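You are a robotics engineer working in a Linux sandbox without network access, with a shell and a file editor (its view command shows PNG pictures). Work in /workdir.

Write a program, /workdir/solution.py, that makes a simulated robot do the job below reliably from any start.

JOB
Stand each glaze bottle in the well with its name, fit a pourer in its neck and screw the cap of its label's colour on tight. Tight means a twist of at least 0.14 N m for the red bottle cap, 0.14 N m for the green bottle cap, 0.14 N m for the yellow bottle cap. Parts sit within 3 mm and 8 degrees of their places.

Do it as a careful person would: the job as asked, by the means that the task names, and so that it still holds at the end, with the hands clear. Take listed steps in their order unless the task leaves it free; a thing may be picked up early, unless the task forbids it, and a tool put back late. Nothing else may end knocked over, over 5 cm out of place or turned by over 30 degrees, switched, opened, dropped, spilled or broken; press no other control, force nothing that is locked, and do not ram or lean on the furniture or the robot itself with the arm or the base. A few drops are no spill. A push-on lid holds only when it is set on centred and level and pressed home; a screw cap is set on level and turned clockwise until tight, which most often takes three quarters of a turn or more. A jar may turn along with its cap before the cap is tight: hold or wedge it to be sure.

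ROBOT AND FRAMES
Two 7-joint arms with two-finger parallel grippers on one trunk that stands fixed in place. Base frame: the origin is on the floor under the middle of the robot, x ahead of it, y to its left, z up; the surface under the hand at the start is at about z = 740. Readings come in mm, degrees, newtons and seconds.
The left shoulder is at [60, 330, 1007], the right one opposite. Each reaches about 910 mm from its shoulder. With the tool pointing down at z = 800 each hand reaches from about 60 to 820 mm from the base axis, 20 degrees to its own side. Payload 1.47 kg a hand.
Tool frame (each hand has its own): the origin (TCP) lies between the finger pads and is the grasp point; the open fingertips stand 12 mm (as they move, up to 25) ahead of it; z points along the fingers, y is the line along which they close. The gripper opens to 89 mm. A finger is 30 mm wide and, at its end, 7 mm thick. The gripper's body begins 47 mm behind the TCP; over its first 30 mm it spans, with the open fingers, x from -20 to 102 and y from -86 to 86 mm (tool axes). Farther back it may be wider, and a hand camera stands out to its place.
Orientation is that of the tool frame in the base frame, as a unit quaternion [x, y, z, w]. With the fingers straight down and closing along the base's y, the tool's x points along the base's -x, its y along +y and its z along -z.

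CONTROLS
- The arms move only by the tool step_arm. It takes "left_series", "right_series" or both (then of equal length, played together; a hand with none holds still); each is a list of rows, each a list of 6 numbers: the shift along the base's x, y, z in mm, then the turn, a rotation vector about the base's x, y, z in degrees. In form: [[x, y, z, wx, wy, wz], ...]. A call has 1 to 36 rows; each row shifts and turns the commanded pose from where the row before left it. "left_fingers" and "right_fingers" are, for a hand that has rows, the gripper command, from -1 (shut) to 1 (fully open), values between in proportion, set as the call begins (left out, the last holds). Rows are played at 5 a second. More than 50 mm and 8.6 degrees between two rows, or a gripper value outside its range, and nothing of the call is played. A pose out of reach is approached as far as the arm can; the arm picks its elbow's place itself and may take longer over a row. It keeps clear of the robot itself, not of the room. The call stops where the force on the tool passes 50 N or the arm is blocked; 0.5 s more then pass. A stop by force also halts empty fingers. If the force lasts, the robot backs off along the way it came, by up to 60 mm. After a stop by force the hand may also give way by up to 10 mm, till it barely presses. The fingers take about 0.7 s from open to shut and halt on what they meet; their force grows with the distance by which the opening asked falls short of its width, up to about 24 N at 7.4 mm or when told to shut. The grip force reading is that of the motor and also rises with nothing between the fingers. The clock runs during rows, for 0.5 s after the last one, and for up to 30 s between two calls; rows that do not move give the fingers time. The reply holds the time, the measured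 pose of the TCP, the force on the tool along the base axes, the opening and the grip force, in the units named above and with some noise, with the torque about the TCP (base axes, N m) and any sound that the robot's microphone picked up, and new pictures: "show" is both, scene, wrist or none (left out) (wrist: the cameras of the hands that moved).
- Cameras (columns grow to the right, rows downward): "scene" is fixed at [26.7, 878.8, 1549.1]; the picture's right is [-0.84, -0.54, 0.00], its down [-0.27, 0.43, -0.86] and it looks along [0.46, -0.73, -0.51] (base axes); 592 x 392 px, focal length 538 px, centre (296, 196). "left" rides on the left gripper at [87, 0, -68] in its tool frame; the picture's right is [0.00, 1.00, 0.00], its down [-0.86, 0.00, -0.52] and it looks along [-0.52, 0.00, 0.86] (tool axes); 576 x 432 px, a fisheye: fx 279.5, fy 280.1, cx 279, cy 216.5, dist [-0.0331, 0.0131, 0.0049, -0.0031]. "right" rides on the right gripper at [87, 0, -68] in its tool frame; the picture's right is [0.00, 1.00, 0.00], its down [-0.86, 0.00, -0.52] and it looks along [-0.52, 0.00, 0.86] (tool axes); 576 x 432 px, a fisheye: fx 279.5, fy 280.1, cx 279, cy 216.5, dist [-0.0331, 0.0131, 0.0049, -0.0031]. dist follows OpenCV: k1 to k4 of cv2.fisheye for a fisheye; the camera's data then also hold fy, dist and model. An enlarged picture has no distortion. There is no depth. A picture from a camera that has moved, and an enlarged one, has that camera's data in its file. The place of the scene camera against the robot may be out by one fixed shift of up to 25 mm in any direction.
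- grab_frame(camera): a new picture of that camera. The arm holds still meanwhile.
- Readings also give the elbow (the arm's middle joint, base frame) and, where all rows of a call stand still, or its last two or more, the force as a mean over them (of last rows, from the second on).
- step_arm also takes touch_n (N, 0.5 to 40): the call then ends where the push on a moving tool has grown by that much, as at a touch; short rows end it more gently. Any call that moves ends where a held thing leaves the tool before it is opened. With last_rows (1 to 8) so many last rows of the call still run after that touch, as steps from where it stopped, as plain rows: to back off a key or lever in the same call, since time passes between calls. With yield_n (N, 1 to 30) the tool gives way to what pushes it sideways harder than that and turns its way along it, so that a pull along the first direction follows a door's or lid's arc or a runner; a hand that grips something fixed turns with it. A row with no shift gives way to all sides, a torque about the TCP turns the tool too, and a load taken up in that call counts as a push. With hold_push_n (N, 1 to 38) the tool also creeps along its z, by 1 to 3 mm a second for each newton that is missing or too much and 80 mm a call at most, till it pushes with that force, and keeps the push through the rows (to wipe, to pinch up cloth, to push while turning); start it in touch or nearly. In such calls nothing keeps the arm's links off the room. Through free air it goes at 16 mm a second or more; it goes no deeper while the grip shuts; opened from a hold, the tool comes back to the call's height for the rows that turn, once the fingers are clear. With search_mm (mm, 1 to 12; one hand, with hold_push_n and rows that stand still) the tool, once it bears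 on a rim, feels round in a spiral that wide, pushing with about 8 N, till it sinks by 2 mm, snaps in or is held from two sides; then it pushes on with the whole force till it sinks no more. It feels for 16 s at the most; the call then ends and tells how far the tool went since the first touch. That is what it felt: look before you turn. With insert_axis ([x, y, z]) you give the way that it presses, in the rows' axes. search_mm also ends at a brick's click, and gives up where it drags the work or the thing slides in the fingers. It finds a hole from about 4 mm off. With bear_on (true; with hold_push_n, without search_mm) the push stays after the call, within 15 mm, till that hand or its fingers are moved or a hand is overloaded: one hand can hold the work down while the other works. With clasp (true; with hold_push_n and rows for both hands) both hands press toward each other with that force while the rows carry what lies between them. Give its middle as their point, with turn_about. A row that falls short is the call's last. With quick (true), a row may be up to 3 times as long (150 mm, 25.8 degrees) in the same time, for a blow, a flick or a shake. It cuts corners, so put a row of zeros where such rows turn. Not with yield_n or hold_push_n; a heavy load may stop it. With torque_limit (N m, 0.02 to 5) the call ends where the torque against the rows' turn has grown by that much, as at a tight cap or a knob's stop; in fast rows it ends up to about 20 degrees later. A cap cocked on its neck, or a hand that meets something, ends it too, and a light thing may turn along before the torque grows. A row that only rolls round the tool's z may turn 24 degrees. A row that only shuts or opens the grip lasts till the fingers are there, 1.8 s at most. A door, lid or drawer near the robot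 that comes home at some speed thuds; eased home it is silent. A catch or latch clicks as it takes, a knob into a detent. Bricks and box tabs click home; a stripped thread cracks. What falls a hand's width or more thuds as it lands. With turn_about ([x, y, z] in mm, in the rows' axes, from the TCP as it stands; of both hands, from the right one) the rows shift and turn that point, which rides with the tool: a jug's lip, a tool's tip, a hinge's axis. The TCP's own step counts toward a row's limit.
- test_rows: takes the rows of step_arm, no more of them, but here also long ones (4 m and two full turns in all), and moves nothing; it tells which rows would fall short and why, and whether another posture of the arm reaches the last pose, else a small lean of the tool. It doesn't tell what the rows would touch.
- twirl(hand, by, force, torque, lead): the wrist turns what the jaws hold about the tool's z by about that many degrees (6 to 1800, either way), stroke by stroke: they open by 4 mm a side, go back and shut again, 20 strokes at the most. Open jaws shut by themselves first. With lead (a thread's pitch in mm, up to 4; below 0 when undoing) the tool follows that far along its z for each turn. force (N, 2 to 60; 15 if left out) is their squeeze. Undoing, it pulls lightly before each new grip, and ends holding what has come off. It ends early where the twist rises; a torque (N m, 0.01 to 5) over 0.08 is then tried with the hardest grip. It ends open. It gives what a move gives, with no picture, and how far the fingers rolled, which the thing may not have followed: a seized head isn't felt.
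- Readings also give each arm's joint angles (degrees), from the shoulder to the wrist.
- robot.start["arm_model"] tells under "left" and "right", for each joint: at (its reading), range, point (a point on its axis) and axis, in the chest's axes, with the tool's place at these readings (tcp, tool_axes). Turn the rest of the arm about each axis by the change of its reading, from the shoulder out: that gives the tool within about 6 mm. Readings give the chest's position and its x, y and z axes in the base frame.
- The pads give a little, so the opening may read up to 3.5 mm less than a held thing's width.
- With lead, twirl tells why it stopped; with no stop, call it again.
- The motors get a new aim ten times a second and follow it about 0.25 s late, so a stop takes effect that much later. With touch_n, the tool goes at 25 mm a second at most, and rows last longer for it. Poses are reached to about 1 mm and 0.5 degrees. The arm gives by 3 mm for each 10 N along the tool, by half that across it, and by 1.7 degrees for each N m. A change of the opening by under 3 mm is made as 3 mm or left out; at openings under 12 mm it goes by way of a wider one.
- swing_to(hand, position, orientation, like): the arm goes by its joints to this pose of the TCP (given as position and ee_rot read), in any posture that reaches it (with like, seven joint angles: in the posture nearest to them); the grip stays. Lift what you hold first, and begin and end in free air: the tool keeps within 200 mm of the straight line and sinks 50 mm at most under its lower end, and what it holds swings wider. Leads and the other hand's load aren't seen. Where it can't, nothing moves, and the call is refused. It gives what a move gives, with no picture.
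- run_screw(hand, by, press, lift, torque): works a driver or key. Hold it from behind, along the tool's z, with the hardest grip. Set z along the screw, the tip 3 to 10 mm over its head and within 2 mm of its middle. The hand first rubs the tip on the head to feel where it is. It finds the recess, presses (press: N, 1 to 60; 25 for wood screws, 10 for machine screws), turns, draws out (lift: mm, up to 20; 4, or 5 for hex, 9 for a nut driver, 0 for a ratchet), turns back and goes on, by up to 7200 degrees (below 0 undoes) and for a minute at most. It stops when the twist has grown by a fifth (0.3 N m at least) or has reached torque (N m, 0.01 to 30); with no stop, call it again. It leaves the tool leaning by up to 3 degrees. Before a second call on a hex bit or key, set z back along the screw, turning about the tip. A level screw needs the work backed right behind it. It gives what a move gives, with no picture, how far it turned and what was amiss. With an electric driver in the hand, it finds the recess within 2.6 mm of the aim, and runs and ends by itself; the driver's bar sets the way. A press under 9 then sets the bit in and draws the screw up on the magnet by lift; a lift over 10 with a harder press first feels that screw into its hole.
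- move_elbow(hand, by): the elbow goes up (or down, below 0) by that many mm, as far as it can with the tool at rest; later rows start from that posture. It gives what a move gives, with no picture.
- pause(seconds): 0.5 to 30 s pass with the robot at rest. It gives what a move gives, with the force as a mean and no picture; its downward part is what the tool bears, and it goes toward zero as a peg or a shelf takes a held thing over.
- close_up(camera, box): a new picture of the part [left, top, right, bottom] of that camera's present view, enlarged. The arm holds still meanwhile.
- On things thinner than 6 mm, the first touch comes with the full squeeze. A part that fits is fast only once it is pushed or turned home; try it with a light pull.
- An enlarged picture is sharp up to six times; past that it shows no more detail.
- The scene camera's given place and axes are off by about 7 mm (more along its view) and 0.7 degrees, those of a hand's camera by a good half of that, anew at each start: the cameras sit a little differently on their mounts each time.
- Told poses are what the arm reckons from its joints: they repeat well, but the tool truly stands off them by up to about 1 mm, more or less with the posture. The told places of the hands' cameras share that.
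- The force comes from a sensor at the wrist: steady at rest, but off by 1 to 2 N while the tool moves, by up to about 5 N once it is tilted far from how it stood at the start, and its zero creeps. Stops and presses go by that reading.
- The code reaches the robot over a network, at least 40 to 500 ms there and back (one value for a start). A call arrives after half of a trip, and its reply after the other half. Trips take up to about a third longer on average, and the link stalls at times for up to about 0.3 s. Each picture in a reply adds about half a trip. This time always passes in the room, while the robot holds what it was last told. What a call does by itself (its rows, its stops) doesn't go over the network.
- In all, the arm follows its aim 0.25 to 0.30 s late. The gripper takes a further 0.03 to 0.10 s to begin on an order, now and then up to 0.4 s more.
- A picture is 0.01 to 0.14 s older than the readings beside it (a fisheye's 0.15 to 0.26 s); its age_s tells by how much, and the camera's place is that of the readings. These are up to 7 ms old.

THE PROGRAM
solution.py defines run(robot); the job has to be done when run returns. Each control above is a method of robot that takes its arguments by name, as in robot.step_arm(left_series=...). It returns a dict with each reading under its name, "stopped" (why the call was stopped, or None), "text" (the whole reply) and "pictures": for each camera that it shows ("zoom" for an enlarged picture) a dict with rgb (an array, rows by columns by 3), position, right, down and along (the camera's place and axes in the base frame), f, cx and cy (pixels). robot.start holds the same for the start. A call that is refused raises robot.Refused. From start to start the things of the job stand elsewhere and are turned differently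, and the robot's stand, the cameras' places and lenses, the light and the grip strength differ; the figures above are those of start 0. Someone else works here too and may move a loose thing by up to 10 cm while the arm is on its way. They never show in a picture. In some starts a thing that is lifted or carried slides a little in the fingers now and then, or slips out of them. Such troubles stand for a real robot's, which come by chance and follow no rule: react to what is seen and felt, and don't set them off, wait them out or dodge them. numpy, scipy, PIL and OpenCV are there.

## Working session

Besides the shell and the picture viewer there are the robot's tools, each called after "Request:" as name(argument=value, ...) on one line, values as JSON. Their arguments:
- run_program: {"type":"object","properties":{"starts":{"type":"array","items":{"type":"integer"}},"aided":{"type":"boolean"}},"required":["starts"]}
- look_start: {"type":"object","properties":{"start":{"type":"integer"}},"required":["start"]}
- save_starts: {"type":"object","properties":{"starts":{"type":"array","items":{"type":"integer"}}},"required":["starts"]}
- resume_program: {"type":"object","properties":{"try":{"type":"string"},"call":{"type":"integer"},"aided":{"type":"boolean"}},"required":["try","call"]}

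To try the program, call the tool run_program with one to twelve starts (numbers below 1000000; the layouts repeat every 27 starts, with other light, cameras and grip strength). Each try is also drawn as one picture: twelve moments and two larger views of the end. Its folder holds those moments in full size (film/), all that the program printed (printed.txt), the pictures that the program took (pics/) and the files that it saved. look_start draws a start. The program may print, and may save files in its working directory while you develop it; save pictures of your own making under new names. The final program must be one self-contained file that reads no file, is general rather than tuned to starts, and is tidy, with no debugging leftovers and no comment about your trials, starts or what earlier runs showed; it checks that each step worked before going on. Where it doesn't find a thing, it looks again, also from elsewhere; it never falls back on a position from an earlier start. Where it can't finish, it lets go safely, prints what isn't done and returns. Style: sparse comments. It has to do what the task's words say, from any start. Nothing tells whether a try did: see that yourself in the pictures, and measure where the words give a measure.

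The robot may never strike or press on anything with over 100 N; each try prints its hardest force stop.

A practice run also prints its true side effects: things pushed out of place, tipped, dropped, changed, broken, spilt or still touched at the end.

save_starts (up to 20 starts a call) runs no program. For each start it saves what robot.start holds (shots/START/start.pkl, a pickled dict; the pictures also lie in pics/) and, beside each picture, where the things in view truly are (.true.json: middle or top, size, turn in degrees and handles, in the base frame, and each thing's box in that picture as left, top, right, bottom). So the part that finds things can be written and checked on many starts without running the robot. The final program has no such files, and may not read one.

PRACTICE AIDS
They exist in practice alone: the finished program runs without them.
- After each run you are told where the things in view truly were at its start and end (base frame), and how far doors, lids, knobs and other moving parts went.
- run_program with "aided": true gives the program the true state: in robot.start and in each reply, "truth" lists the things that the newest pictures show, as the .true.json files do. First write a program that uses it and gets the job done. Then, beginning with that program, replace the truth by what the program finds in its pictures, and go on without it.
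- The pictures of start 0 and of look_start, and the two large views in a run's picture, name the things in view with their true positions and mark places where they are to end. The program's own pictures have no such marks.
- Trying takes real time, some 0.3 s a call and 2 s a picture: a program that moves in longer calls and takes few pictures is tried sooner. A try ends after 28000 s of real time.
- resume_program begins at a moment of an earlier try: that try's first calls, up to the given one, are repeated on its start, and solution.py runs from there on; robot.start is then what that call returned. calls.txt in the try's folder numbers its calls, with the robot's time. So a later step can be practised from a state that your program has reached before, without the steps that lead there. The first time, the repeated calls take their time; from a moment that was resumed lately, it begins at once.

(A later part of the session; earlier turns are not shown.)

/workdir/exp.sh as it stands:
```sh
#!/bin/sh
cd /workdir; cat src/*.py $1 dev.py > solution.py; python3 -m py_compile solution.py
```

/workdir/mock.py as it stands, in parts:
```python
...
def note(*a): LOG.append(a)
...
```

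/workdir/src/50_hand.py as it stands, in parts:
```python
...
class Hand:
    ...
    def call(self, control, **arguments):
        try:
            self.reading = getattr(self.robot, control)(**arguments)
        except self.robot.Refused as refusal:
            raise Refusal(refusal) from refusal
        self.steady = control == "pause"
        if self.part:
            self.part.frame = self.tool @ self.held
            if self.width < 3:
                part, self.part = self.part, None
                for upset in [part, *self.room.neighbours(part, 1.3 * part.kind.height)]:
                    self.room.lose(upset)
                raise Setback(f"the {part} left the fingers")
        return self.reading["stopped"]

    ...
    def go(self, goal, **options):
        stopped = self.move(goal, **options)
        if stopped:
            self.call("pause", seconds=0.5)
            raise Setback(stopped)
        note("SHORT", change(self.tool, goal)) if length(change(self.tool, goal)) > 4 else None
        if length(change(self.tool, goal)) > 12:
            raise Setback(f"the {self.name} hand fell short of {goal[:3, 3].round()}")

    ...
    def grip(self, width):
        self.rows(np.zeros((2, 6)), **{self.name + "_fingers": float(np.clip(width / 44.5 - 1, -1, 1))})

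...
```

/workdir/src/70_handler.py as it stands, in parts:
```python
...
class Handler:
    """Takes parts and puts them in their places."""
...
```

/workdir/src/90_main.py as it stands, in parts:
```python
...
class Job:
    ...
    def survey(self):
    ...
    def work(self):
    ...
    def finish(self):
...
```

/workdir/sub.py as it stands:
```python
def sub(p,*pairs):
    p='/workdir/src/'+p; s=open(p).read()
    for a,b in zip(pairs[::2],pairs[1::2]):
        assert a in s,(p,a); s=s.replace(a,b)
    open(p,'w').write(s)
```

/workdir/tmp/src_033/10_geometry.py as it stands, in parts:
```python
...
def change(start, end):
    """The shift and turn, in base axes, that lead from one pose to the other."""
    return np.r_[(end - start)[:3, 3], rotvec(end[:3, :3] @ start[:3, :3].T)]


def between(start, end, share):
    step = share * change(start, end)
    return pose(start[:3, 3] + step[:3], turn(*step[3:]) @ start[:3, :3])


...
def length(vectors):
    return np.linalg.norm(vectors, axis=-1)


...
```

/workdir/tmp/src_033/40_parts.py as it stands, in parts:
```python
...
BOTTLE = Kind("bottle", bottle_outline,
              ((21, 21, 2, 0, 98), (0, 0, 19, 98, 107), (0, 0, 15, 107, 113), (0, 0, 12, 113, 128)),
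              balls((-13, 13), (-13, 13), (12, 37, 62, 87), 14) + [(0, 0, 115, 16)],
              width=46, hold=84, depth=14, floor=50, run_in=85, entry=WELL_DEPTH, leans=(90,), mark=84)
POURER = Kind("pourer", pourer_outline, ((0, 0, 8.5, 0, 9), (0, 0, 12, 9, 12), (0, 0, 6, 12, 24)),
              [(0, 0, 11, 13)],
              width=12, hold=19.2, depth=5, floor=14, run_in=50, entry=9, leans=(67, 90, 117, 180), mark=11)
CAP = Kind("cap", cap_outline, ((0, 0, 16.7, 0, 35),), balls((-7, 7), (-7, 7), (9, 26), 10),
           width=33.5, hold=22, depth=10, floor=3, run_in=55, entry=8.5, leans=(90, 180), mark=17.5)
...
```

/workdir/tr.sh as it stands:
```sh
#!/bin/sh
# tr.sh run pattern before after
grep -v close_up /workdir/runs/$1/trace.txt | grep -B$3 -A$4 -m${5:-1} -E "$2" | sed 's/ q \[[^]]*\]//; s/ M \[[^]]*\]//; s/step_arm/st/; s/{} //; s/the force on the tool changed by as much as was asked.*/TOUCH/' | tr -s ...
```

```bash
cd /workdir && grep -E "^(18[6-9]|19[0-4]) " runs/035_start427/trace.txt | cut -c1-330; grep -E "^(28[2-9]) " runs/035_start430/trace.txt | cut -c1-330
```

```text
186 close_up {'camera': 'right', 'box': [229, 45, 325, 141]}
187 step_arm r {'touch_n': 10} 262.1 [674.9, -245.6, 946.1] F [-0.6, -0.9, -0.1] M [0.14, -0.11, 0.02] w 12.4 q [14, 31, -9, 78, 5, 71, 5] 
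188 step_arm r {'touch_n': 8} 263.7 [675.2, -245.6, 923.4] F [-0.5, -0.7, 0.1] M [0.1, -0.09, 0.0] w 12.4 q [15, 32, -9, 80, 5, 69, 5] 
189 step_arm r {'touch_n': 10} 266.2 [675.8, -245.6, 909.0] F [-2.1, -1.1, 8.9] M [0.03, -0.01, 0.01] w 12.4 q [15, 33, -9, 81, 5, 66, 5] 
190 step_arm r {'right_fingers': -0.40674157303370795} 267.9 [675.6, -245.6, 909.0] F [-0.5, -0.5, 0.5] M [0.08, -0.09, 0.01] w 26.5 q [15, 33, -9, 82, 5, 66, 5] 
191 pause r {} 269.0 [675.7, -245.6, 909.0] F [-0.5, -0.7, 0.3] M [0.1, -0.08, 0.01] w 26.5 q [15, 33, -9, 82, 5, 66, 5] 
192 close_up {'camera': 'right', 'box': [200, 208, 350, 358]}
193 step_arm r {} 270.7 [674.9, -245.1, 951.2] F [-0.4, -0.2, -0.1] M [0.03, -0.09, 0.01] w 26.5 q [14, 32, -9, 76, 5, 73, 5] 
194 pause r {} 271.9 [674.9, -245.2, 951.6] F [-0.6, -0.5, 0.0] M [0.08, -0.1, 0.0] w 26.5 q [14, 32, -9, 76, 5, 73, 5] 
282 step_arm l {'touch_n': 10} 403.7 [571.1, -142.1, 945.2] F [-0.2, -0.2, -0.1] M [0.02, -0.03, 0.02] w 33.5 q [37, 32, 7, 84, -4, 44, 0] 
283 step_arm l {'touch_n': 8} 405.3 [572.3, -142.2, 924.2] F [-0.3, 0.0, -0.1] M [0.0, -0.03, 0.02] w 33.5 q [38, 33, 6, 85, -4, 42, 1] 
284 step_arm l {'touch_n': 10} 407.8 [571.9, -142.4, 910.0] F [-2.6, 2.4, 8.7] M [0.18, 0.21, -0.02] w 33.5 q [38, 34, 6, 86, -5, 40, 1] 
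285 step_arm l {'left_fingers': 0.0674157303370786} 409.5 [571.8, -142.2, 910.0] F [-0.1, -0.2, 0.1] M [0.03, -0.01, 0.02] w 47.7 q [38, 34, 6, 86, -5, 40, 1] 
286 pause l {} 410.7 [571.8, -142.2, 910.0] F [-0.1, -0.2, 0.3] M [0.04, -0.01, 0.03] w 47.7 q [38, 34, 6, 86, -5, 40, 1] 
287 close_up {'camera': 'left', 'box': [184, 206, 362, 384]}
288 step_arm l {} 412.5 [558.3, -129.5, 953.6] F [0.1, 0.1, -0.1] M [-0.01, 0.01, 0.0] w 47.7 q [37, 28, 7, 89, -4, 44, 1] 
289 pause l {} 413.7 [558.7, -129.7, 954.1] F [-0.1, -0.2, 0.2] M [0.03, -0.01, 0.02] w 47.7 q [37, 28, 7, 89, -4, 44, 1] 
```

```bash
cd /workdir && cat > tmp/p.py <<'E'
from sub import sub
sub('50_hand.py','''        note("SHORT", change(self.tool, goal)) if length(change(self.tool, goal)) > 4 else None
        if length(change(self.tool, goal)) > 12:
''','''        if length(change(self.tool, goal)) > 20:
''')
E
PYTHONPATH=. python3 tmp/p.py; cat src/20_view.py; sed -n 110,180p src/30_fit.py
```

```text
# ---------------------------------------------------------------- pictures

# An edge's cue: the mix of red, green and blue that is higher on its inner side.
ANY = np.zeros(3)
BRIGHT = np.array([1.0, 1.0, 1.0]) / 3
WARM = np.array([0.6, 0.3, -1.0])
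HUE = {"red": np.array([0.8, -1.0, 0.0]), "green": np.array([-1.0, 1.0, -0.1]),
       "yellow": np.array([0.4, 0.5, -1.0])}


class View:
    """A hand camera's picture; its place is the tool's pose times the camera's mount."""

    def __init__(self, picture, tool, mount, width=OPEN):
        self.rgb = cv2.GaussianBlur(picture["rgb"].astype(np.float32), (0, 0), 0.6)
        self.focal = np.array([picture["f"], picture.get("fy", picture["f"])])
        self.centre = np.array([picture["cx"], picture["cy"]]) - 0.5
        self.lens = picture["dist"] if picture.get("model") == "fisheye" else None
        self.tool, self.frame, self.width = tool, tool @ mount, width

    @property
    def eye(self):
        return self.frame[:3, 3]

    def pixels(self, seen):
        if self.lens is None:
            return self.centre + self.focal * seen[..., :2] / np.maximum(seen[..., 2:], 1.0)
        angle = np.arctan2(length(seen[..., :2]), seen[..., 2])
        radius = angle * np.polyval(np.r_[self.lens[::-1], 1], np.minimum(angle, 1.3) ** 2)
        return self.centre + self.focal * unit(seen[..., :2]) * radius[..., None]

    def colours_at(self, pixels):
        flat = pixels.reshape(-1, pixels.shape[-2], 2).astype(np.float32)
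        colours = cv2.remap(self.rgb, flat, None, cv2.INTER_LINEAR, borderMode=cv2.BORDER_REPLICATE)
        return colours.reshape(*pixels.shape[:-1], 3)

    def colours(self, points):
        return self.colours_at(self.pixels(local(self.frame, points)))

    def shows(self, points):
        """Which points lie in the picture and are not behind the gripper."""
        seen = local(self.frame, points)
        pixels = self.pixels(seen)
        inside = np.all((pixels > 2) & (pixels < np.array(self.rgb.shape[1::-1]) - 3), -1)
        inside &= unit(seen)[..., 2] > 0.52
        eye, far = local(self.tool, self.eye), local(self.tool, points)
        tip, a = fingertip(self.width), self.width / 2
        for x in (15.5, 0.0, -15.5):
            share = (x - eye[0]) / np.minimum(far[..., 0] - eye[0], -1e-6)
            crossing = eye + share[..., None] * (far - eye)
            y, z = np.abs(crossing[..., 1]), crossing[..., 2]
            finger = (y > a - 0.5) & (y < a + 10 + 0.6 * (tip - z)) & (z < tip + 1.5)
            inside &= ~((share < 1) & (finger | (z < -44)))
        return inside


def tint(colours):
    """Log brightness, red over green and green over blue."""
    r, g, b = np.moveaxis(np.log(np.asarray(colours) + 4.0), -1, 0)
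    return np.stack([(r + g) / 2, r - g, g - b], -1)


def blueness(tints):
    return tints @ (1.0, -0.5, -1.0)


def mesh(low, high, step, z):
    x, y = np.meshgrid(np.arange(low[0], high[0], step), np.arange(low[1], high[1], step), indexing="ij")
    return np.dstack([x, y, np.full_like(x, z)])


def camera_pose(picture):
    axes = np.c_[picture["right"], picture["down"], picture["along"]]
    return pose(picture["position"], turn(*rotvec(axes)))


def tool_pose(reading, name):
    return pose(reading[name + "_position"], Rotation.from_quat(reading[name + "_ee_rot"]).as_matrix())
def find_rack(view):
    """The pose of the middle of the rack's top, and how well it matches."""
    step = 4.0
    points = mesh((200, -700), (950, 600), step, TABLE + RACK_HEIGHT)
    light, red, yellow = np.moveaxis(tint(view.colours(points)) - table_tint(view), -1, 0)
    wood = (yellow > 0.35) & (red > 0.05) & (red < 0.55) & (light > -0.25)
    wood = np.where(view.shows(points), wood, 0.3).astype(np.float32)
    window = mesh((-160, -160), (161, 161), step, 0.0)
    best = (0.0, np.eye(4))
    for yaw in range(-30, 31, 5):
        x, y, _ = np.moveaxis(np.abs(window @ turn(z=yaw)), -1, 0)
        top = (x < RACK_HALF[0]) & (y < RACK_HALF[1])
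        wells = top & (x < WELL_HALF) & (np.abs(wrap(y, WELL_PLACES[0])) < WELL_HALF)
        around = (x < RACK_HALF[0] + 20) & (y < RACK_HALF[1] + 20) & ~top
        top &= ~wells
        kernel = top / top.sum() - 0.6 * wells / wells.sum() - 0.4 * around / around.sum()
        score = cv2.filter2D(wood, -1, kernel.astype(np.float32))
        if score.max() > best[0]:
            best = (score.max(), pose(points[np.unravel_index(score.argmax(), score.shape)], turn(z=yaw)))
    fits = [fit([view], rack_outline, lambda state: best[1] @ pose((0, y, 0)) @ nudge(state),
                (9, 9, 5, 0.3, 0.3, 3), (10, 7, 4, 2.5)) for y in WELL_PLACES]
    return max(fits, key=lambda result: result[1])


def find_wall(view, rack):
    """How far to the rack's right the brown table meets the green wall; None if not seen."""
    step, band = 2.0, 20
    strip = mesh((-200, -750), (300, -200), step, -RACK_HEIGHT)
    points = place(rack, strip)
    shown = view.shows(points)
    redness = np.clip(tint(view.colours(points))[..., 1] - table_tint(view)[1], -0.2, 0.05)
    profile = (redness * shown).sum(0) / np.maximum(shown.sum(0), 1)
    rise = np.convolve(profile, np.r_[np.ones(band), -np.ones(band)] / band, "same")
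    rise *= ndimage.minimum_filter1d(shown.sum(0), 2 * band, mode="constant") > 30
    return -strip[0, rise.argmax(), 1] if rise.max() > 0.06 else None


def find_leaflet(views, rack):
    """The pose of the middle of the leaflet's lower front edge; None if not seen."""
    step = 3.0
    points = place(rack, mesh((100, -380), (460, 380), step, -RACK_HEIGHT))
    shown = np.array([view.shows(points) for view in views])
    white = np.array([blueness(tint(view.colours(points)) - table_tint(view)) > 0.25 for view in views])
    white = (((white & shown).sum(0) + 0.05) / (shown.sum(0) + 0.1)).astype(np.float32)
    window = mesh((-90, -246), (91, 247), step, 0.0)
    best = (0.4, None)
    for yaw in np.arange(-15, 15.1, 1.0):
        x, y, _ = np.moveaxis(window @ turn(z=yaw), -1, 0)
        sheet = (x > 0) & (x < 12) & (np.abs(y) < LEAFLET_HALF)
        around = (x > -12) & (x < 12) & (np.abs(y) < LEAFLET_HALF + 25) & ~sheet
        score = cv2.filter2D(white, -1, (sheet / sheet.sum() - around / around.sum()).astype(np.float32))
        if score.max() > best[0]:
            best = (score.max(), pose(points[np.unravel_index(score.argmax(), score.shape)],
                                      rack[:3, :3] @ turn(z=yaw)))
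    return best[1]


def nearest_tint(view, points, tints):
    seen = np.median(tint(view.colours(points)).reshape(-1, 3), 0) - table_tint(view)
    return min(tints, key=lambda name: length(seen - tints[name]))


def read_wells(view, rack):
    """The place of each well along the rack, by the colour of its name plate."""
    plates = {"red": (-0.3, 1.2, -0.2), "green": (0.0, -0.55, 0.8), "yellow": (0.55, 0.1, 1.4)}
    return {nearest_tint(view, place(rack, mesh((-44, y - 27), (-29, y + 28), 2.0, 0.0)), plates): y
            for y in WELL_PLACES}
```

```bash
cd /workdir && for r in 019 020 021 024 027 028 031 033 035; do n=$(ls -d runs/${r}_* | wc -l); echo "$r ($n): $(grep -H "left the fingers" runs/${r}_*/printed.txt | sed 's/runs.*start//; s/.printed.txt:[a-z]*: the//; s/ left the fingers//' | tr '\n' ';')"; done; cat slips.py | head -20; python3 slips.py 2>/dev/null | tail -30
```

```text
019 (10): 20 yellow bottle;22 green bottle;
020 (12): 26 red bottle;
021 (12): 
024 (12): 100 green bottle;100 white pourer;101 yellow bottle;107 green bottle;
027 (4): 21/printed.txt:tip the white pourer;
028 (12): 101 red bottle;107 white pourer;107 white pourer;
031 (12): 308 yellow bottle;308 yellow bottle;
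033 (12): 331 green bottle;347 green bottle;
035 (12): 409 red bottle;416 green bottle;431 green bottle;
import glob,re,sys,numpy as np
N=0
for f in sorted(glob.glob('runs/*/trace.txt')):
    if int(f[5:8])<int(sys.argv[1]): continue
    t0=None; drop=False; what=''; path=0
    for l in open(f):
        w=l.split()
        if w[0]=='#':
            if w[1]=='grasp': what=w[3]
            if w[1]=='DROP': drop=True
            continue
        m=re.search(r'\} ([\d.]+) \[([^\]]*)\].* w ([\d.]+)',l)
        if not m: continue
        t=float(m[1]); p=np.array(eval(m[2])); wd=float(m[3])
        if "_fingers': -1.0" in l and wd>5: t0=t; p0=p; drop=False; path=0; N+=1
        elif '_fingers' in l: t0=None
        elif t0:
            path+=np.linalg.norm(p-last)
            if wd<3 or 'left the tool' in l:
                if not drop: print(f[5:-10],what,'t %.1f'%(t-t0),'up %.0f'%(p[2]-p0[2]),'side %.0f'%np.linalg.norm((p-p0)[:2]),'path %.0f'%path,end=' | ')
```

```bash
cd /workdir && python3 slips.py 19
```

```text
019_start20 bottle t 1.7 up 85 side 23 path 88 | 019_start22 bottle t 1.7 up 82 side 9 path 82 | 020_start26 bottle t 2.0 up 72 side 1 path 72 | 024_start100 bottle t 1.8 up 60 side 1 path 60 | 024_start100 pourer t 5.2 up 181 side 0 path 181 | 024_start101 bottle t 1.6 up 61 side 1 path 61 | 024_start101 pourer t 77.8 up 112 side 416 path 1610 | 024_start107 bottle t 5.5 up 150 side 0 path 151 | 027_start21 pourer t 9.3 up 151 side 63 path 214 | 027_start22 bottle t 2.1 up 58 side 0 path 58 | 028_start101 bottle t 1.7 up 60 side 0 path 60 | 028_start101 bottle t 1.8 up 60 side 1 path 61 | 028_start107 pourer t 3.0 up 59 side 1 path 60 | 028_start107 pourer t 10.2 up 24 side 0 path 203 | 029_start1 pourer t 8.1 up 60 side 149 path 209 | 029_start1 pourer t 5.0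 up 179 side 1 path 179 | 029_start1 pourer t 8.6 up 47 side 104 path 176 | 029_start26 pourer t 7.9 up 181 side 85 path 266 | 029_start3 bottle t 4.9 up 149 side 20 path 152 | 029_start3 bottle t 2.1 up 60 side 0 path 60 | 029_start5 bottle t 3.0 up 62 side 0 path 62 | 030_start20 bottle t 2.0 up 60 side 0 path 60 | 030_start20 pourer t 2.7 up 131 side 54 path 149 | 030_start20 pourer t 6.6 up 60 side 42 path 102 | 030_start9 bottle t 2.7 up 60 side 1 path 60 | 031_start308 bottle t 2.0 up 60 side 0 path 60 | 031_start308 bottle t 2.8 up 60 side 1 path 61 | 032_start21 bottle t 1.6 up 61 side 1 path 61 | 033_start331 bottle t 1.8 up 59 side 1 path 59 | 033_start347 bottle t 2.0 up 62 side 1 path 62 | 035_start409 bottle t 2.5 up 62 side 1 path 62 | 035_start416 bottle t 1.6 up 58 side 1 path 58 | 035_start431 bottle t 5.2 up 127 side 1 path 128 | 1291
```

```bash
cd /workdir && cat > tmp/e6.py <<'E'


def run(robot):
    """Lets parts fall at random moments of the carry."""
    job=Job(robot); job.survey()
    rng=np.random.default_rng(int(robot.start['left_position'][0]*10)+SEED)
    picks={k:rng.integers(3) for k in (BOTTLE,POURER,CAP)}; count=dict.fromkeys(picks,-1)
    carry=Handler.carry
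    def dropping(self,hand,seat,planned,without=()):
        k=hand.part.kind
        if seat[2,3]>748:
            count[k]+=1
            if count[k]==picks[k]:
                stops=planned[1]; hand.go(stops[0]); left=max(0,rng.uniform(-60,160))
                for a,b in zip(stops,stops[1:]):
                    d=length(change(a,b)[:3])
                    if left>0 and d>3: hand.go(between(a,b,min(1,left/d))); left-=d
                print('drop',hand.part,hand.part.frame[:3,3].round(),REC.n); note('DROP')
                hand.grip(hand.width+12); hand.grip(0)
        return carry(self,hand,seat,planned,without)
    Handler.carry=dropping
    job.work(); job.finish()
SEED=5
E
./exp.sh tmp/e6.py
```

```text
(no output)
```

Request:
run_program(starts=[2,6,10,12,15,17,18,23,25], aided=true)

```text
start 2: the program ran to its end; ended at 1111 s after 525 calls; force stops 0; side effects: none; picture: runs/036_start2/film.png
truly, at the start (base frame, mm): cherry glaze bottle middle [779.0, 61.0, 804.0], turned -122.0 degrees; white pourer middle [795.0, -503.0, 752.0], turned 20.0 degrees; apple glaze bottle middle [621.0, 26.0, 804.0], turned -85.0 degrees; white pourer middle [748.0, -481.0, 752.0], turned -135.0 degrees; chilli glaze bottle middle [631.0, 117.0, 804.0], turned 63.0 degrees; white pourer middle [726.0, -167.0, 752.0], turned 150.0 degrees; red bottle cap middle [614.0, -368.0, 757.0], turned 106.0 degrees; green bottle cap middle [694.0, -355.0, 757.0], turned 89.0 degrees; yellow bottle cap middle [652.0, -95.0, 757.0], turned 88.0 degrees; ripe cherry middle [583.0, 288.0, 754.0], turned -115.0 degrees; ripe cherry middle [583.0, 341.0, 754.0], turned 178.0 degrees; bottling leaflet middle [874.0, -208.0, 873.0], turned -94.0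 degrees; ripe cherry middle [637.0, 290.0, 754.0], turned 44.0 degrees; shallow cherry dish middle [610.0, 340.0, 746.0], turned -90.0 degrees; ripe cherry middle [637.0, 339.0, 754.0], turned -23.0 degrees; ripe cherry middle [584.0, 393.0, 754.0], turned 111.0 degrees
truly, at the end (base frame, mm): cherry glaze bottle middle [575.0, -85.0, 816.0], turned 91.0 degrees; white pourer middle [575.0, -85.0, 883.0], turned -23.0 degrees; apple glaze bottle middle [575.0, -165.0, 816.0], turned -89.0 degrees; white pourer middle [575.0, -164.0, 883.0], turned 153.0 degrees; chilli glaze bottle middle [575.0, -245.0, 816.0], turned 1.0 degrees; white pourer middle [575.0, -246.0, 883.0], turned 135.0 degrees; red bottle cap middle [575.0, -85.0, 883.0], turned 137.0 degrees; green bottle cap middle [575.0, -165.0, 883.0], turned 120.0 degrees; yellow bottle cap middle [575.0, -245.0, 883.0], turned 75.0 degrees; ripe cherry middle [583.0, 288.0, 754.0], turned -115.0 degrees; ripe cherry middle [583.0, 341.0, 754.0], turned 178.0 degrees; ripe cherry middle [584.0, 393.0, 754.0], turned 111.0 degrees; shallow cherry dish middle [610.0, 340.0, 746.0], turned -90.0 degrees; ripe cherry middle [637.0, 290.0, 754.0], turned 44.0 degrees; ripe cherry middle [637.0, 339.0, 754.0], turned -23.0 degrees; ripe cherry middle [636.0, 390.0, 754.0], turned -90.0 degrees
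drop yellow bottle [632. 117. 799.] 83
chilli: the yellow bottle left the fingers
cherry: the red bottle has turned in the fingers
drop white pourer [ 648. -172.  896.] 251
apple: the white pourer left the fingers
drop yellow cap [654. -94. 802.] 364
chilli: the yellow cap left the fingers

start 6: the program ran to its end; ended at 2398 s after 1338 calls; force stops 0; side effects: none; picture: runs/036_start6/film.png
truly, at the start (base frame, mm): cherry glaze bottle middle [631.0, 251.0, 804.0], turned 119.0 degrees; white pourer middle [707.0, -281.0, 752.0], turned 99.0 degrees; apple glaze bottle middle [690.0, 163.0, 804.0], turned -65.0 degrees; white pourer middle [482.0, -89.0, 752.0], turned -115.0 degrees; chilli glaze bottle middle [505.0, 97.0, 804.0], turned -67.0 degrees; white pourer middle [656.0, -392.0, 752.0], turned -145.0 degrees; red bottle cap middle [751.0, -185.0, 757.0], turned 142.0 degrees; green bottle cap middle [713.0, -107.0, 757.0], turned 175.0 degrees; yellow bottle cap middle [681.0, -41.0, 757.0], turned 87.0 degrees; ripe cherry middle [583.0, 388.0, 754.0], turned -115.0 degrees; ripe cherry middle [637.0, 389.0, 754.0], turned 44.0 degrees; brass thumb nut middle [723.0, 352.0, 759.0], turned -90.0 degrees; ripe cherry middle [583.0, 440.0, 754.0], turned 178.0 degrees; ripe cherry middle [637.0, 439.0, 754.0], turned -23.0 degrees; shallow cherry dish middle [610.0, 440.0, 746.0], turned -90.0 degrees; brass thumb nut middle [723.0, 404.0, 759.0], turned -90.0 degrees
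truly, at the end (base frame, mm): cherry glaze bottle middle [678.0, 345.0, 769.0], turned 146.0 degrees; white pourer middle [574.0, -66.0, 883.0], turned 130.0 degrees; apple glaze bottle middle [575.0, -66.0, 816.0], turned -179.0 degrees; white pourer middle [576.0, -145.0, 883.0], turned 127.0 degrees; chilli glaze bottle middle [575.0, -145.0, 816.0], turned -89.0 degrees; white pourer middle [656.0, -392.0, 752.0], turned -145.0 degrees; red bottle cap middle [751.0, -185.0, 757.0], turned 142.0 degrees; green bottle cap middle [575.0, -66.0, 883.0], turned -170.0 degrees; yellow bottle cap middle [575.0, -145.0, 883.0], turned -179.0 degrees; ripe cherry middle [582.0, 388.0, 754.0], turned -115.0 degrees; ripe cherry middle [581.0, 441.0, 754.0], turned 178.0 degrees; ripe cherry middle [636.0, 390.0, 754.0], turned 44.0 degrees; ripe cherry middle [583.0, 493.0, 754.0], turned 111.0 degrees; shallow cherry dish middle [609.0, 441.0, 746.0], turned -90.0 degrees; ripe cherry middle [636.0, 440.0, 754.0], turned -23.0 degrees
drop red bottle [632. 252. 801.] 147
cherry: the red bottle left the fingers
cherry: no red bottle is in sight
cherry: no red bottle is in sight
cherry: no red bottle is in sight
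cherry: no red bottle is in sight
cherry: no red bottle is in sight
cherry: no red bottle is in sight
cherry: no red bottle is in sight
drop yellow cap [652. -60. 887.] 825
chilli: the yellow cap left the fingers
chilli: the yellow cap is not where it was
chilli: the yellow cap is not where it was
chilli: the yellow cap is not where it was
chilli: stopped in row 3 (left hand): the force on the tool changed by as much as was asked; the commanded pose now lies on the row's line, as far along as the tool got
chilli: the yellow cap has turned in the fingers
chilli: the yellow cap has turned in the fingers
Not done for the cherry bottle: stand it in its well, fit its pourer, screw its cap on.

start 10: the program ran to its end; ended at 1050 s after 590 calls; force stops 0; side effects: none; picture: runs/036_start10/film.png
truly, at the start (base frame, mm): cherry glaze bottle middle [582.0, 192.0, 804.0], turned -154.0 degrees; white pourer middle [473.0, -125.0, 752.0], turned 71.0 degrees; apple glaze bottle middle [478.0, 166.0, 804.0], turned -23.0 degrees; white pourer middle [673.0, -20.0, 752.0], turned 27.0 degrees; chilli glaze bottle middle [718.0, 41.0, 804.0], turned -101.0 degrees; white pourer middle [699.0, -240.0, 752.0], turned -139.0 degrees; red bottle cap middle [725.0, -297.0, 757.0], turned -147.0 degrees; green bottle cap middle [743.0, -427.0, 757.0], turned -38.0 degrees; yellow bottle cap middle [810.0, -391.0, 757.0], turned 98.0 degrees; ripe cherry middle [583.0, 388.0, 754.0], turned -115.0 degrees; ripe cherry middle [637.0, 390.0, 754.0], turned 44.0 degrees; ripe cherry middle [583.0, 441.0, 754.0], turned 178.0 degrees
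truly, at the end (base frame, mm): cherry glaze bottle middle [575.0, 15.0, 816.0], turned -179.0 degrees; white pourer middle [575.0, -145.0, 883.0], turned 44.0 degrees; apple glaze bottle middle [575.0, -65.0, 816.0], turned -89.0 degrees; white pourer middle [575.0, 15.0, 883.0], turned 26.0 degrees; chilli glaze bottle middle [575.0, -145.0, 816.0], turned -90.0 degrees; white pourer middle [575.0, -65.0, 883.0], turned 107.0 degrees; red bottle cap middle [575.0, 15.0, 883.0], turned -109.0 degrees; green bottle cap middle [575.0, -65.0, 883.0], turned -37.0 degrees; yellow bottle cap middle [575.0, -145.0, 883.0], turned -7.0 degrees; ripe cherry middle [583.0, 388.0, 754.0], turned -115.0 degrees; ripe cherry middle [583.0, 441.0, 754.0], turned 178.0 degrees; ripe cherry middle [637.0, 390.0, 754.0], turned 44.0 degrees; ripe cherry middle [584.0, 493.0, 754.0], turned 111.0 degrees; shallow cherry dish middle [610.0, 440.0, 746.0], turned -90.0 degrees; ripe cherry middle [637.0, 439.0, 754.0], turned -23.0 degrees
drop green bottle [478. 166. 844.] 120
apple: the green bottle left the fingers
chilli: the white pourer is not where it was
drop white pourer [ 553. -214.  842.] 311
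apple: the white pourer left the fingers
drop red cap [ 629. -252.  827.] 428
cherry: the red cap left the fingers

start 12: the program ran to its end; ended at 1232 s after 608 calls; force stops 0; side effects: none; picture: runs/036_start12/film.png
truly, at the start (base frame, mm): cherry glaze bottle middle [610.0, 184.0, 804.0], turned 62.0 degrees; white pourer middle [715.0, 54.0, 752.0], turned -145.0 degrees; apple glaze bottle middle [690.0, -28.0, 804.0], turned 119.0 degrees; white pourer middle [789.0, -134.0, 752.0], turned 173.0 degrees; chilli glaze bottle middle [731.0, -108.0, 804.0], turned 166.0 degrees; white pourer middle [689.0, -397.0, 752.0], turned -146.0 degrees; red bottle cap middle [667.0, -172.0, 757.0], turned 163.0 degrees; green bottle cap middle [813.0, -319.0, 757.0], turned -170.0 degrees; yellow bottle cap middle [631.0, -266.0, 757.0], turned -161.0 degrees; ripe cherry middle [583.0, 388.0, 754.0], turned -115.0 degrees; ripe cherry middle [637.0, 390.0, 754.0], turned 44.0 degrees
truly, at the end (base frame, mm): cherry glaze bottle middle [575.0, 15.0, 816.0], turned 2.0 degrees; white pourer middle [575.0, -65.0, 883.0], turned -174.0 degrees; apple glaze bottle middle [575.0, -65.0, 816.0], turned 92.0 degrees; chilli glaze bottle middle [576.0, -145.0, 816.0], turned -180.0 degrees; white pourer middle [575.0, 15.0, 883.0], turned 14.0 degrees; red bottle cap middle [575.0, 15.0, 883.0], turned -179.0 degrees; green bottle cap middle [575.0, -65.0, 883.0], turned -138.0 degrees; yellow bottle cap middle [576.0, -145.0, 883.0], turned -121.0 degrees; ripe cherry middle [583.0, 388.0, 754.0], turned -115.0 degrees; ripe cherry middle [583.0, 441.0, 754.0], turned 178.0 degrees; ripe cherry middle [637.0, 390.0, 754.0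], turned 44.0 degrees; ripe cherry middle [584.0, 493.0, 754.0], turned 111.0 degrees; shallow cherry dish middle [610.0, 440.0, 746.0], turned -90.0 degrees; ripe cherry middle [637.0, 439.0, 754.0], turned -23.0 degrees
drop red bottle [611. 185. 800.] 140
cherry: the red bottle left the fingers
apple: the white pourer is not where it was
drop white pourer [ 668. -333.  888.] 303
cherry: the white pourer left the fingers
drop yellow cap [ 632. -264.  800.] 458
chilli: the yellow cap left the fingers

start 15: the program ran to its end; ended at 1050 s after 556 calls; force stops 0; side effects: none; picture: runs/036_start15/film.png
truly, at the start (base frame, mm): cherry glaze bottle middle [757.0, -78.0, 804.0], turned -31.0 degrees; white pourer middle [662.0, 51.0, 752.0], turned 96.0 degrees; apple glaze bottle middle [498.0, 33.0, 804.0], turned 12.0 degrees; white pourer middle [518.0, -254.0, 752.0], turned -155.0 degrees; chilli glaze bottle middle [549.0, 114.0, 804.0], turned 39.0 degrees; white pourer middle [538.0, -115.0, 752.0], turned -60.0 degrees; red bottle cap middle [691.0, -314.0, 757.0], turned -110.0 degrees; green bottle cap middle [796.0, -303.0, 757.0], turned 116.0 degrees; yellow bottle cap middle [538.0, -309.0, 757.0], turned 75.0 degrees; ripe cherry middle [633.0, 338.0, 754.0], turned -115.0 degrees
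truly, at the end (base frame, mm): cherry glaze bottle middle [625.0, -35.0, 816.0], turned 91.0 degrees; white pourer middle [625.0, -116.0, 883.0], turned 64.0 degrees; apple glaze bottle middle [625.0, -115.0, 816.0], turned 90.0 degrees; white pourer middle [625.0, -35.0, 883.0], turned 31.0 degrees; chilli glaze bottle middle [625.0, -195.0, 816.0], turned 0.0 degrees; white pourer middle [625.0, -195.0, 883.0], turned 165.0 degrees; red bottle cap middle [625.0, -35.0, 883.0], turned -71.0 degrees; green bottle cap middle [625.0, -115.0, 883.0], turned 119.0 degrees; yellow bottle cap middle [625.0, -195.0, 883.0], turned 89.0 degrees; ripe cherry middle [633.0, 338.0, 754.0], turned -115.0 degrees; ripe cherry middle [633.0, 391.0, 754.0], turned 178.0 degrees; ripe cherry middle [634.0, 443.0, 754.0], turned 111.0 degrees
drop red bottle [738. -84. 841.] 146
cherry: the red bottle left the fingers
drop white pourer [ 540. -167.  857.] 277
cherry: the white pourer left the fingers
drop red cap [ 690. -314.  840.] 425
cherry: the red cap left the fingers

start 17: the program ran to its end; ended at 1246 s after 700 calls; force stops 0; side effects: none; picture: runs/036_start17/film.png
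truly, at the start (base frame, mm): cherry glaze bottle middle [669.0, 187.0, 804.0], turned -11.0 degrees; white pourer middle [594.0, -68.0, 752.0], turned -7.0 degrees; apple glaze bottle middle [667.0, -11.0, 804.0], turned -58.0 degrees; white pourer middle [625.0, -279.0, 752.0], turned 96.0 degrees; chilli glaze bottle middle [392.0, 167.0, 804.0], turned 75.0 degrees; white pourer middle [639.0, -431.0, 752.0], turned -101.0 degrees; red bottle cap middle [634.0, -191.0, 757.0], turned -13.0 degrees; green bottle cap middle [519.0, -340.0, 757.0], turned -164.0 degrees; yellow bottle cap middle [694.0, -211.0, 757.0], turned -116.0 degrees; bottling leaflet middle [849.0, -87.0, 873.0], turned -90.0 degrees; ripe cherry middle [533.0, 388.0, 754.0], turned -115.0 degrees
truly, at the end (base frame, mm): cherry glaze bottle middle [525.0, 15.0, 816.0], turned -90.0 degrees; apple glaze bottle middle [525.0, -65.0, 816.0], turned -89.0 degrees; white pourer middle [525.0, -65.0, 883.0], turned 128.0 degrees; chilli glaze bottle middle [525.0, -145.0, 816.0], turned 1.0 degrees; white pourer middle [525.0, 15.0, 883.0], turned 33.0 degrees; red bottle cap middle [525.0, 15.0, 883.0], turned 16.0 degrees; green bottle cap middle [525.0, -65.0, 883.0], turned -178.0 degrees; yellow bottle cap middle [525.0, -145.0, 883.0], turned -137.0 degrees; ripe cherry middle [533.0, 388.0, 754.0], turned -115.0 degrees; ripe cherry middle [533.0, 441.0, 754.0], turned 178.0 degrees; ripe cherry middle [587.0, 390.0, 754.0], turned 44.0 degrees; ripe cherry middle [534.0, 493.0, 754.0], turned 111.0 degrees; shallow cherry dish middle [560.0, 440.0, 746.0], turned -90.0 degrees; ripe cherry middle [587.0, 439.0, 754.0], turned -23.0 degrees; ripe cherry middle [585.0, 490.0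, 754.0], turned -90.0 degrees
drop red bottle [617. 128. 809.] 150
cherry: the red bottle left the fingers
drop white pourer [ 639. -431.  843.] 261
cherry: the white pourer left the fingers
drop yellow cap [ 633. -212.  817.] 385
chilli: the yellow cap left the fingers
chilli: the yellow cap is not where it was
chilli: the yellow cap has turned in the fingers

start 18: the program ran to its end; ended at 1300 s after 744 calls; force stops 0; side effects: none; picture: runs/036_start18/film.png
truly, at the start (base frame, mm): cherry glaze bottle middle [695.0, 224.0, 804.0], turned -28.0 degrees; white pourer middle [578.0, -385.0, 752.0], turned 94.0 degrees; apple glaze bottle middle [622.0, 67.0, 804.0], turned 174.0 degrees; white pourer middle [640.0, -6.0, 752.0], turned -145.0 degrees; chilli glaze bottle middle [569.0, 290.0, 804.0], turned -54.0 degrees; white pourer middle [686.0, -367.0, 752.0], turned 180.0 degrees; red bottle cap middle [595.0, -225.0, 757.0], turned 59.0 degrees; green bottle cap middle [680.0, -269.0, 757.0], turned 8.0 degrees; yellow bottle cap middle [386.0, -356.0, 757.0], turned -166.0 degrees; ripe cherry middle [533.0, 388.0, 754.0], turned -115.0 degrees; ripe cherry middle [587.0, 390.0, 754.0], turned 44.0 degrees; ripe cherry middle [533.0, 441.0, 754.0], turned 178.0 degrees; brass thumb nut middle [673.0, 352.0, 759.0], turned -90.0 degrees; shallow cherry dish middle [560.0, 440.0, 746.0], turned -90.0 degrees; ripe cherry middle [587.0, 439.0, 754.0], turned -23.0 degrees; brass thumb nut middle [673.0, 404.0, 759.0], turned -90.0 degrees
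truly, at the end (base frame, mm): cherry glaze bottle middle [525.0, 15.0, 816.0], turned 91.0 degrees; white pourer middle [525.0, 15.0, 883.0], turned -59.0 degrees; apple glaze bottle middle [525.0, -65.0, 816.0], turned 92.0 degrees; white pourer middle [526.0, -145.0, 883.0], turned -143.0 degrees; chilli glaze bottle middle [526.0, -145.0, 816.0], turned 180.0 degrees; white pourer middle [526.0, -65.0, 883.0], turned 168.0 degrees; red bottle cap middle [525.0, 15.0, 883.0], turned -119.0 degrees; green bottle cap middle [525.0, -65.0, 883.0], turned 40.0 degrees; yellow bottle cap middle [526.0, -145.0, 883.0], turned 139.0 degrees; ripe cherry middle [533.0, 388.0, 754.0], turned -115.0 degrees; ripe cherry middle [533.0, 441.0, 754.0], turned 178.0 degrees; ripe cherry middle [587.0, 390.0, 754.0], turned 44.0 degrees; ripe cherry middle [534.0, 493.0, 754.0], turned 111.0 degrees; shallow cherry dish middle [560.0, 440.0, 746.0], turned -90.0 degrees; ripe cherry middle [587.0, 439.0, 754.0], turned -23.0 degrees; ripe cherry middle [585.0, 490.0, 754.0], turned -90.0 degrees
drop red bottle [605. 115. 814.] 153
cherry: the red bottle left the fingers
drop white pourer [ 577. -385.  799.] 310
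apple: the white pourer left the fingers
chilli: the yellow cap is not where it was
drop red cap [ 593. -219.  919.] 580
cherry: the red cap left the fingers

start 23: the program ran to its end; ended at 1203 s after 640 calls; force stops 0; side effects: none; picture: runs/036_start23/film.png
truly, at the start (base frame, mm): cherry glaze bottle middle [706.0, -158.0, 804.0], turned -25.0 degrees; white pourer middle [629.0, -396.0, 752.0], turned -158.0 degrees; apple glaze bottle middle [778.0, -291.0, 804.0], turned -49.0 degrees; white pourer middle [684.0, -52.0, 752.0], turned -40.0 degrees; chilli glaze bottle middle [616.0, 25.0, 804.0], turned 43.0 degrees; white pourer middle [653.0, -271.0, 752.0], turned -9.0 degrees; red bottle cap middle [543.0, -452.0, 757.0], turned -61.0 degrees; green bottle cap middle [557.0, -529.0, 757.0], turned 78.0 degrees; yellow bottle cap middle [843.0, -575.0, 757.0], turned -126.0 degrees
truly, at the end (base frame, mm): cherry glaze bottle middle [575.0, -135.0, 816.0], turned 92.0 degrees; white pourer middle [575.0, -214.0, 883.0], turned -125.0 degrees; apple glaze bottle middle [575.0, -215.0, 816.0], turned -89.0 degrees; white pourer middle [575.0, -134.0, 883.0], turned -132.0 degrees; chilli glaze bottle middle [575.0, -295.0, 816.0], turned 1.0 degrees; white pourer middle [576.0, -295.0, 883.0], turned -8.0 degrees; red bottle cap middle [575.0, -135.0, 883.0], turned -29.0 degrees; green bottle cap middle [575.0, -215.0, 883.0], turned 99.0 degrees; yellow bottle cap middle [575.0, -295.0, 883.0], turned 116.0 degrees; ripe cherry middle [583.0, 291.0, 754.0], turned 178.0 degrees; ripe cherry middle [584.0, 343.0, 754.0], turned 111.0 degrees; ripe cherry middle [583.0, 238.0, 754.0], turned -115.0 degrees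; shallow cherry dish middle [610.0, 290.0, 746.0], turned -90.0 degrees; ripe cherry middle [637.0, 289.0, 754.0], turned -23.0 degrees; ripe cherry middle [636.0, 340.0, 754.0], turned -90.0 degrees; ripe cherry middle [637.0, 240.0, 754.0], turned 44.0 degrees
drop red bottle [ 649. -148.  812.] 151
cherry: the red bottle left the fingers
drop white pourer [684. -53. 799.] 329
cherry: the white pourer left the fingers
drop green cap [ 547. -478.  823.] 464
apple: the green cap left the fingers

start 25: the program ran to its end; ended at 1035 s after 542 calls; force stops 0; side effects: none; picture: runs/036_start25/film.png
truly, at the start (base frame, mm): cherry glaze bottle middle [468.0, 189.0, 804.0], turned -87.0 degrees; white pourer middle [631.0, -314.0, 752.0], turned -102.0 degrees; apple glaze bottle middle [660.0, 195.0, 804.0], turned -118.0 degrees; white pourer middle [676.0, -70.0, 752.0], turned 47.0 degrees; chilli glaze bottle middle [678.0, -137.0, 804.0], turned -157.0 degrees; white pourer middle [489.0, -248.0, 752.0], turned -117.0 degrees; red bottle cap middle [688.0, -331.0, 757.0], turned 134.0 degrees; green bottle cap middle [666.0, -237.0, 757.0], turned 48.0 degrees; yellow bottle cap middle [767.0, -37.0, 757.0], turned 88.0 degrees; ripe cherry middle [583.0, 388.0, 754.0], turned -115.0 degrees; ripe cherry middle [637.0, 390.0, 754.0], turned 44.0 degrees; ripe cherry middle [583.0, 441.0, 754.0], turned 178.0 degrees; brass thumb nut middle [723.0, 352.0, 759.0], turned -90.0 degrees; shallow cherry dish middle [610.0, 440.0, 746.0], turned -90.0 degrees; ripe cherry middle [637.0, 439.0, 754.0], turned -23.0 degrees
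truly, at the end (base frame, mm): cherry glaze bottle middle [575.0, 16.0, 816.0], turned -180.0 degrees; white pourer middle [575.0, -145.0, 883.0], turned -25.0 degrees; apple glaze bottle middle [575.0, -65.0, 816.0], turned 180.0 degrees; white pourer middle [575.0, 15.0, 883.0], turned -7.0 degrees; chilli glaze bottle middle [575.0, -145.0, 816.0], turned -179.0 degrees; white pourer middle [576.0, -64.0, 883.0], turned -87.0 degrees; red bottle cap middle [575.0, 16.0, 883.0], turned 163.0 degrees; green bottle cap middle [575.0, -65.0, 883.0], turned 78.0 degrees; yellow bottle cap middle [575.0, -145.0, 883.0], turned 75.0 degrees; ripe cherry middle [583.0, 388.0, 754.0], turned -115.0 degrees; ripe cherry middle [583.0, 441.0, 754.0], turned 178.0 degrees; ripe cherry middle [637.0, 390.0, 754.0], turned 44.0 degrees; ripe cherry middle [584.0, 493.0, 754.0], turned 111.0 degrees; shallow cherry dish middle [610.0, 440.0, 746.0], turned -90.0 degrees; ripe cherry middle [637.0, 439.0, 754.0], turned -23.0 degrees
drop red bottle [498. 138. 807.] 145
cherry: the red bottle left the fingers
drop white pourer [674. -69. 799.] 204
chilli: the white pourer left the fingers
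drop red cap [ 602. -280.  826.] 483
cherry: the red cap left the fingers
```

```bash
cd /workdir && ./tr.sh 036_start2 "turned in the" 9 4; echo; awk '/# DROP/{n++} n>=2' runs/036_start6/trace.txt | grep -E "^ +#" | grep -v "# way" | grep -E "yellow|SETBACK|RELAY" | head -70 | tr -s ' ' | cut -c1-150; grep "confirm.*bottle" runs/036_start6/trace.txt | tr -s ' ' | tail -12
```

```text
141 pause l 225.4 [762.7, 71.0, 877.5] F [0.1, 0.5, -0.1] w 68.0 
 # locate red bottle 0.94 [778.76 60.98 740.6 ] [-0.06 0.12 -0.04]
143 st l {'touch_n': 6} 228.9 [776.0, 63.1, 833.0] F [-0.2, 0.1, -0.1] w 68.0 
144 pause l 230.2 [776.1, 62.7, 833.1] F [-0.4, -0.1, 0.1] w 68.0 
 # locate red bottle 0.7 [778.69 61.05 740.17] [-0.07 0.07 0.03]
146 st l {'left_fingers': -1.0} 234.1 [777.3, 62.5, 833.0] F [-1.4, 0.8, 0.4] w 46.0 
147 st l 236.0 [776.4, 62.4, 893.2] F [-0.1, 0.4, -3.3] w 46.0 
148 pause l 237.3 [776.6, 62.3, 892.9] F [-0.1, 0.4, -3.0] w 46.0 
 # slide red bottle 0.0 [0. 0. 0.]
 # SETBACK the red bottle has turned in the fingers
150 st l 240.7 [776.8, 62.3, 952.6] F [0.0, 0.2, -3.9] w 46.0 
151 pause l 242.0 [776.9, 62.2, 952.9] F [0.1, 0.3, -3.4] w 46.0 
 # slide red bottle 0.0 [0. 0. 0.]
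153 st l 245.0 [777.2, 62.1, 980.5] F [-0.3, 0.2, -3.2] w 46.0 

 # SETBACK the yellow cap left the fingers
 # confirm yellow cap [784.02 14.59 757.03] -78 lean 92 0.93
 # confirm yellow cap [768.67 11.96 756.7 ] 88 lean 90 0.2
 # confirm yellow cap [784.56 14.83 756.76] -77 lean 89 1.0
 # STEP screw its cap on yellow
 # grasp yellow cap [780.74 31.9 ] left 19 4 tilt 90 open 55.4
 # RELAY [458.78 183.87] 89 90
 # locate yellow cap 0.74 [781.57 30.9 757.39] [ 0.83 -1. -0.06]
 # locate yellow cap 0.8 [781.62 31.21 758.28] [ 0.06 0.3 -0.01]
 # locate yellow cap 1.0 [781.69 31.17 758.42] [ 0.07 -0.04 0.05]
 # slide yellow cap 0.95 [-0.07 -0.22 -0.78]
 # slide yellow cap 0.98 [-0.03 0.07 0.13]
 # confirm yellow cap [474.88 173.91 756.55] -119 lean 90 0.79
 # grasp yellow cap [483.47 189.15] left 35 21 tilt 40 open 55.4
 # RELAY [473.94 175.12] 90 0
 # locate yellow cap 0.41 [485.3 190.3 756.67] [ 1.83 1.15 -1.51]
 # locate yellow cap 0.47 [482.46 185.5 756.76] [-2.85 -4.8 0.09]
 # locate yellow cap 0.35 [482.87 186.32 756.79] [0.42 0.82 1.09]
 # SETBACK the yellow cap is not where it was
 # STEP screw its cap on yellow
 # confirm yellow cap [474.4 174.42 756.91] 151 lean 91 0.73
 # grasp yellow cap [459.16 183.03] left 21 33 tilt 50 open 55.4
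 # RELAY [473.94 175.12] 91 0
 # locate yellow cap 1.0 [459.06 182.96 756.86] [-0.1 -0.07 0.02]
 # locate yellow cap 1.0 [459.25 182.89 756.9 ] [ 0.18 -0.07 0.06]
 # locate yellow cap 0.98 [459.1 182.98 756.88] [-0.15 0.09 0.02]
 # slide yellow cap 0.92 [ 0.01 -0.06 0.2 ]
 # slide yellow cap 0.94 [0.03 0.1 0.02]
 # confirm yellow cap [473.82 174.5 757.65] 180 lean 180 1.0
 # grasp yellow cap [473.82 174.5 ] left 21 46 tilt 140 open 55.4
 # RELAY [385.25 30.25] 180 90
 # locate yellow cap 0.94 [474.65 174.25 775.86] [ 0.83 -0.25 -0.11]
 # locate yellow cap 1.0 [475.02 174.22 775.96] [ 0.37 -0.03 0.03]
 # locate yellow cap 0.99 [475.19 174.27 776.04] [ 0.17 0.05 -0.01]
 # slide yellow cap 0.71 [ 0.01 -1.39 -0.06]
 # slide yellow cap 0.58 [-0.03 0.82 -2.53]
 # confirm yellow cap [392.91 16.76 756.55] -150 lean 90 0.72
 # grasp yellow cap [408.11 25.45] left 41 15 tilt 30 open 55.4
 # RELAY [394. 15.09] 90 0
 # locate yellow cap 0.3 [410.03 29.74 756.55] [1.92 4.29 3.08]
 # SETBACK the yellow cap is not where it was
 # STEP screw its cap on yellow
 # confirm yellow cap [392.89 16.71 756.54] 30 lean 90 0.67
 # grasp yellow cap [377.77 7.91] left 34 21 tilt 40 open 55.4
 # RELAY [394. 15.09] 90 0
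 # locate yellow cap 0.41 [376.17 8.07 756.62] [-1.6 0.16 -1.78]
 # locate yellow cap 0.42 [380.85 10.47 756.74] [4.68 2.4 1.11]
 # locate yellow cap 0.35 [380.04 10.07 756.77] [-0.81 -0.4 0.36]
 # SETBACK the yellow cap is not where it was
 # STEP screw its cap on yellow
 # confirm yellow cap [393.25 16.39 756.89] -60 lean 91 0.73
 # grasp yellow cap [402. 1.23] left 45 21 tilt 40 open 55.4
 # RELAY [394. 15.09] 91 0
 # locate yellow cap 1.0 [402.35 1.65 756.88] [0.35 0.42 0.04]
 # locate yellow cap 0.97 [402.34 1.75 756.87] [-0. 0.1 0.05]
 # locate yellow cap 1.0 [402.33 1.82 757.21] [-0.02 0.07 -0.02]
 # slide yellow cap 0.86 [ 0.05 -1.21 1.32]
 # slide yellow cap 0.76 [ 0.01 -0.12 -0.1 ]
 # confirm yellow cap [394.65 17.1 757.66] 180 lean 180 1.0
 # grasp yellow cap [394.65 17.1 ] left 25 46 tilt 140 open 55.4
 # RELAY [385.25 30.25] 180 90
 # locate yellow cap 1.0 [394.04 16.92 775.6 ] [-0.61 -0.18 -0. ]
 # locate yellow cap 1.0 [393.87 16.71 775.69] [-0.17 -0.21 -0.18]
 # locate yellow cap 0.98 [393.82 16.62 775.74] [-0.05 -0.09 -0.31]
 # slide yellow cap 0.75 [-0. -2.17 0.31]
 # slide yellow cap 0.7 [0.01 0.02 4.67]
 # SETBACK stopped in row 3 (left hand): the force on the tool changed by as much as was asked; the commanded pose now lies on the row's line, as far 
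 # STEP screw its cap on yellow
 # confirm yellow cap [ 472.28 -154.42 756.69] 59 lean 90 0.11
 # confirm yellow cap [ 497.1 -170.36 756.72] -91 lean 90 0.32
 # confirm red bottle [574.06 348.74 762.97] 12 lean 90 0.14
 # confirm red bottle [575.4 351.98 763.05] 3 lean 90 0.13
 # confirm red bottle [575.65 351.76 763.05] 4 lean 90 0.15
 # confirm red bottle [557.01 360.91 763.27] -100 lean 91 0.1
 # confirm red bottle [565.78 350.37 762.91] 154 lean 90 0.12
 # confirm red bottle [560.84 358.06 763.05] -99 lean 90 0.06
 # confirm red bottle [561.72 354.34 763.03] -74 lean 90 0.06
 # confirm red bottle [562.12 352.47 763.12] -90 lean 90 0.08
 # confirm red bottle [562.06 358.35 762.95] 68 lean 90 0.06
 # confirm red bottle [571.22 348.65 762.92] 33 lean 90 0.06
 # confirm red bottle [561.7 354.47 762.85] 76 lean 90 0.08
 # confirm red bottle [562.66 357.65 762.85] 45 lean 89 0.08
```

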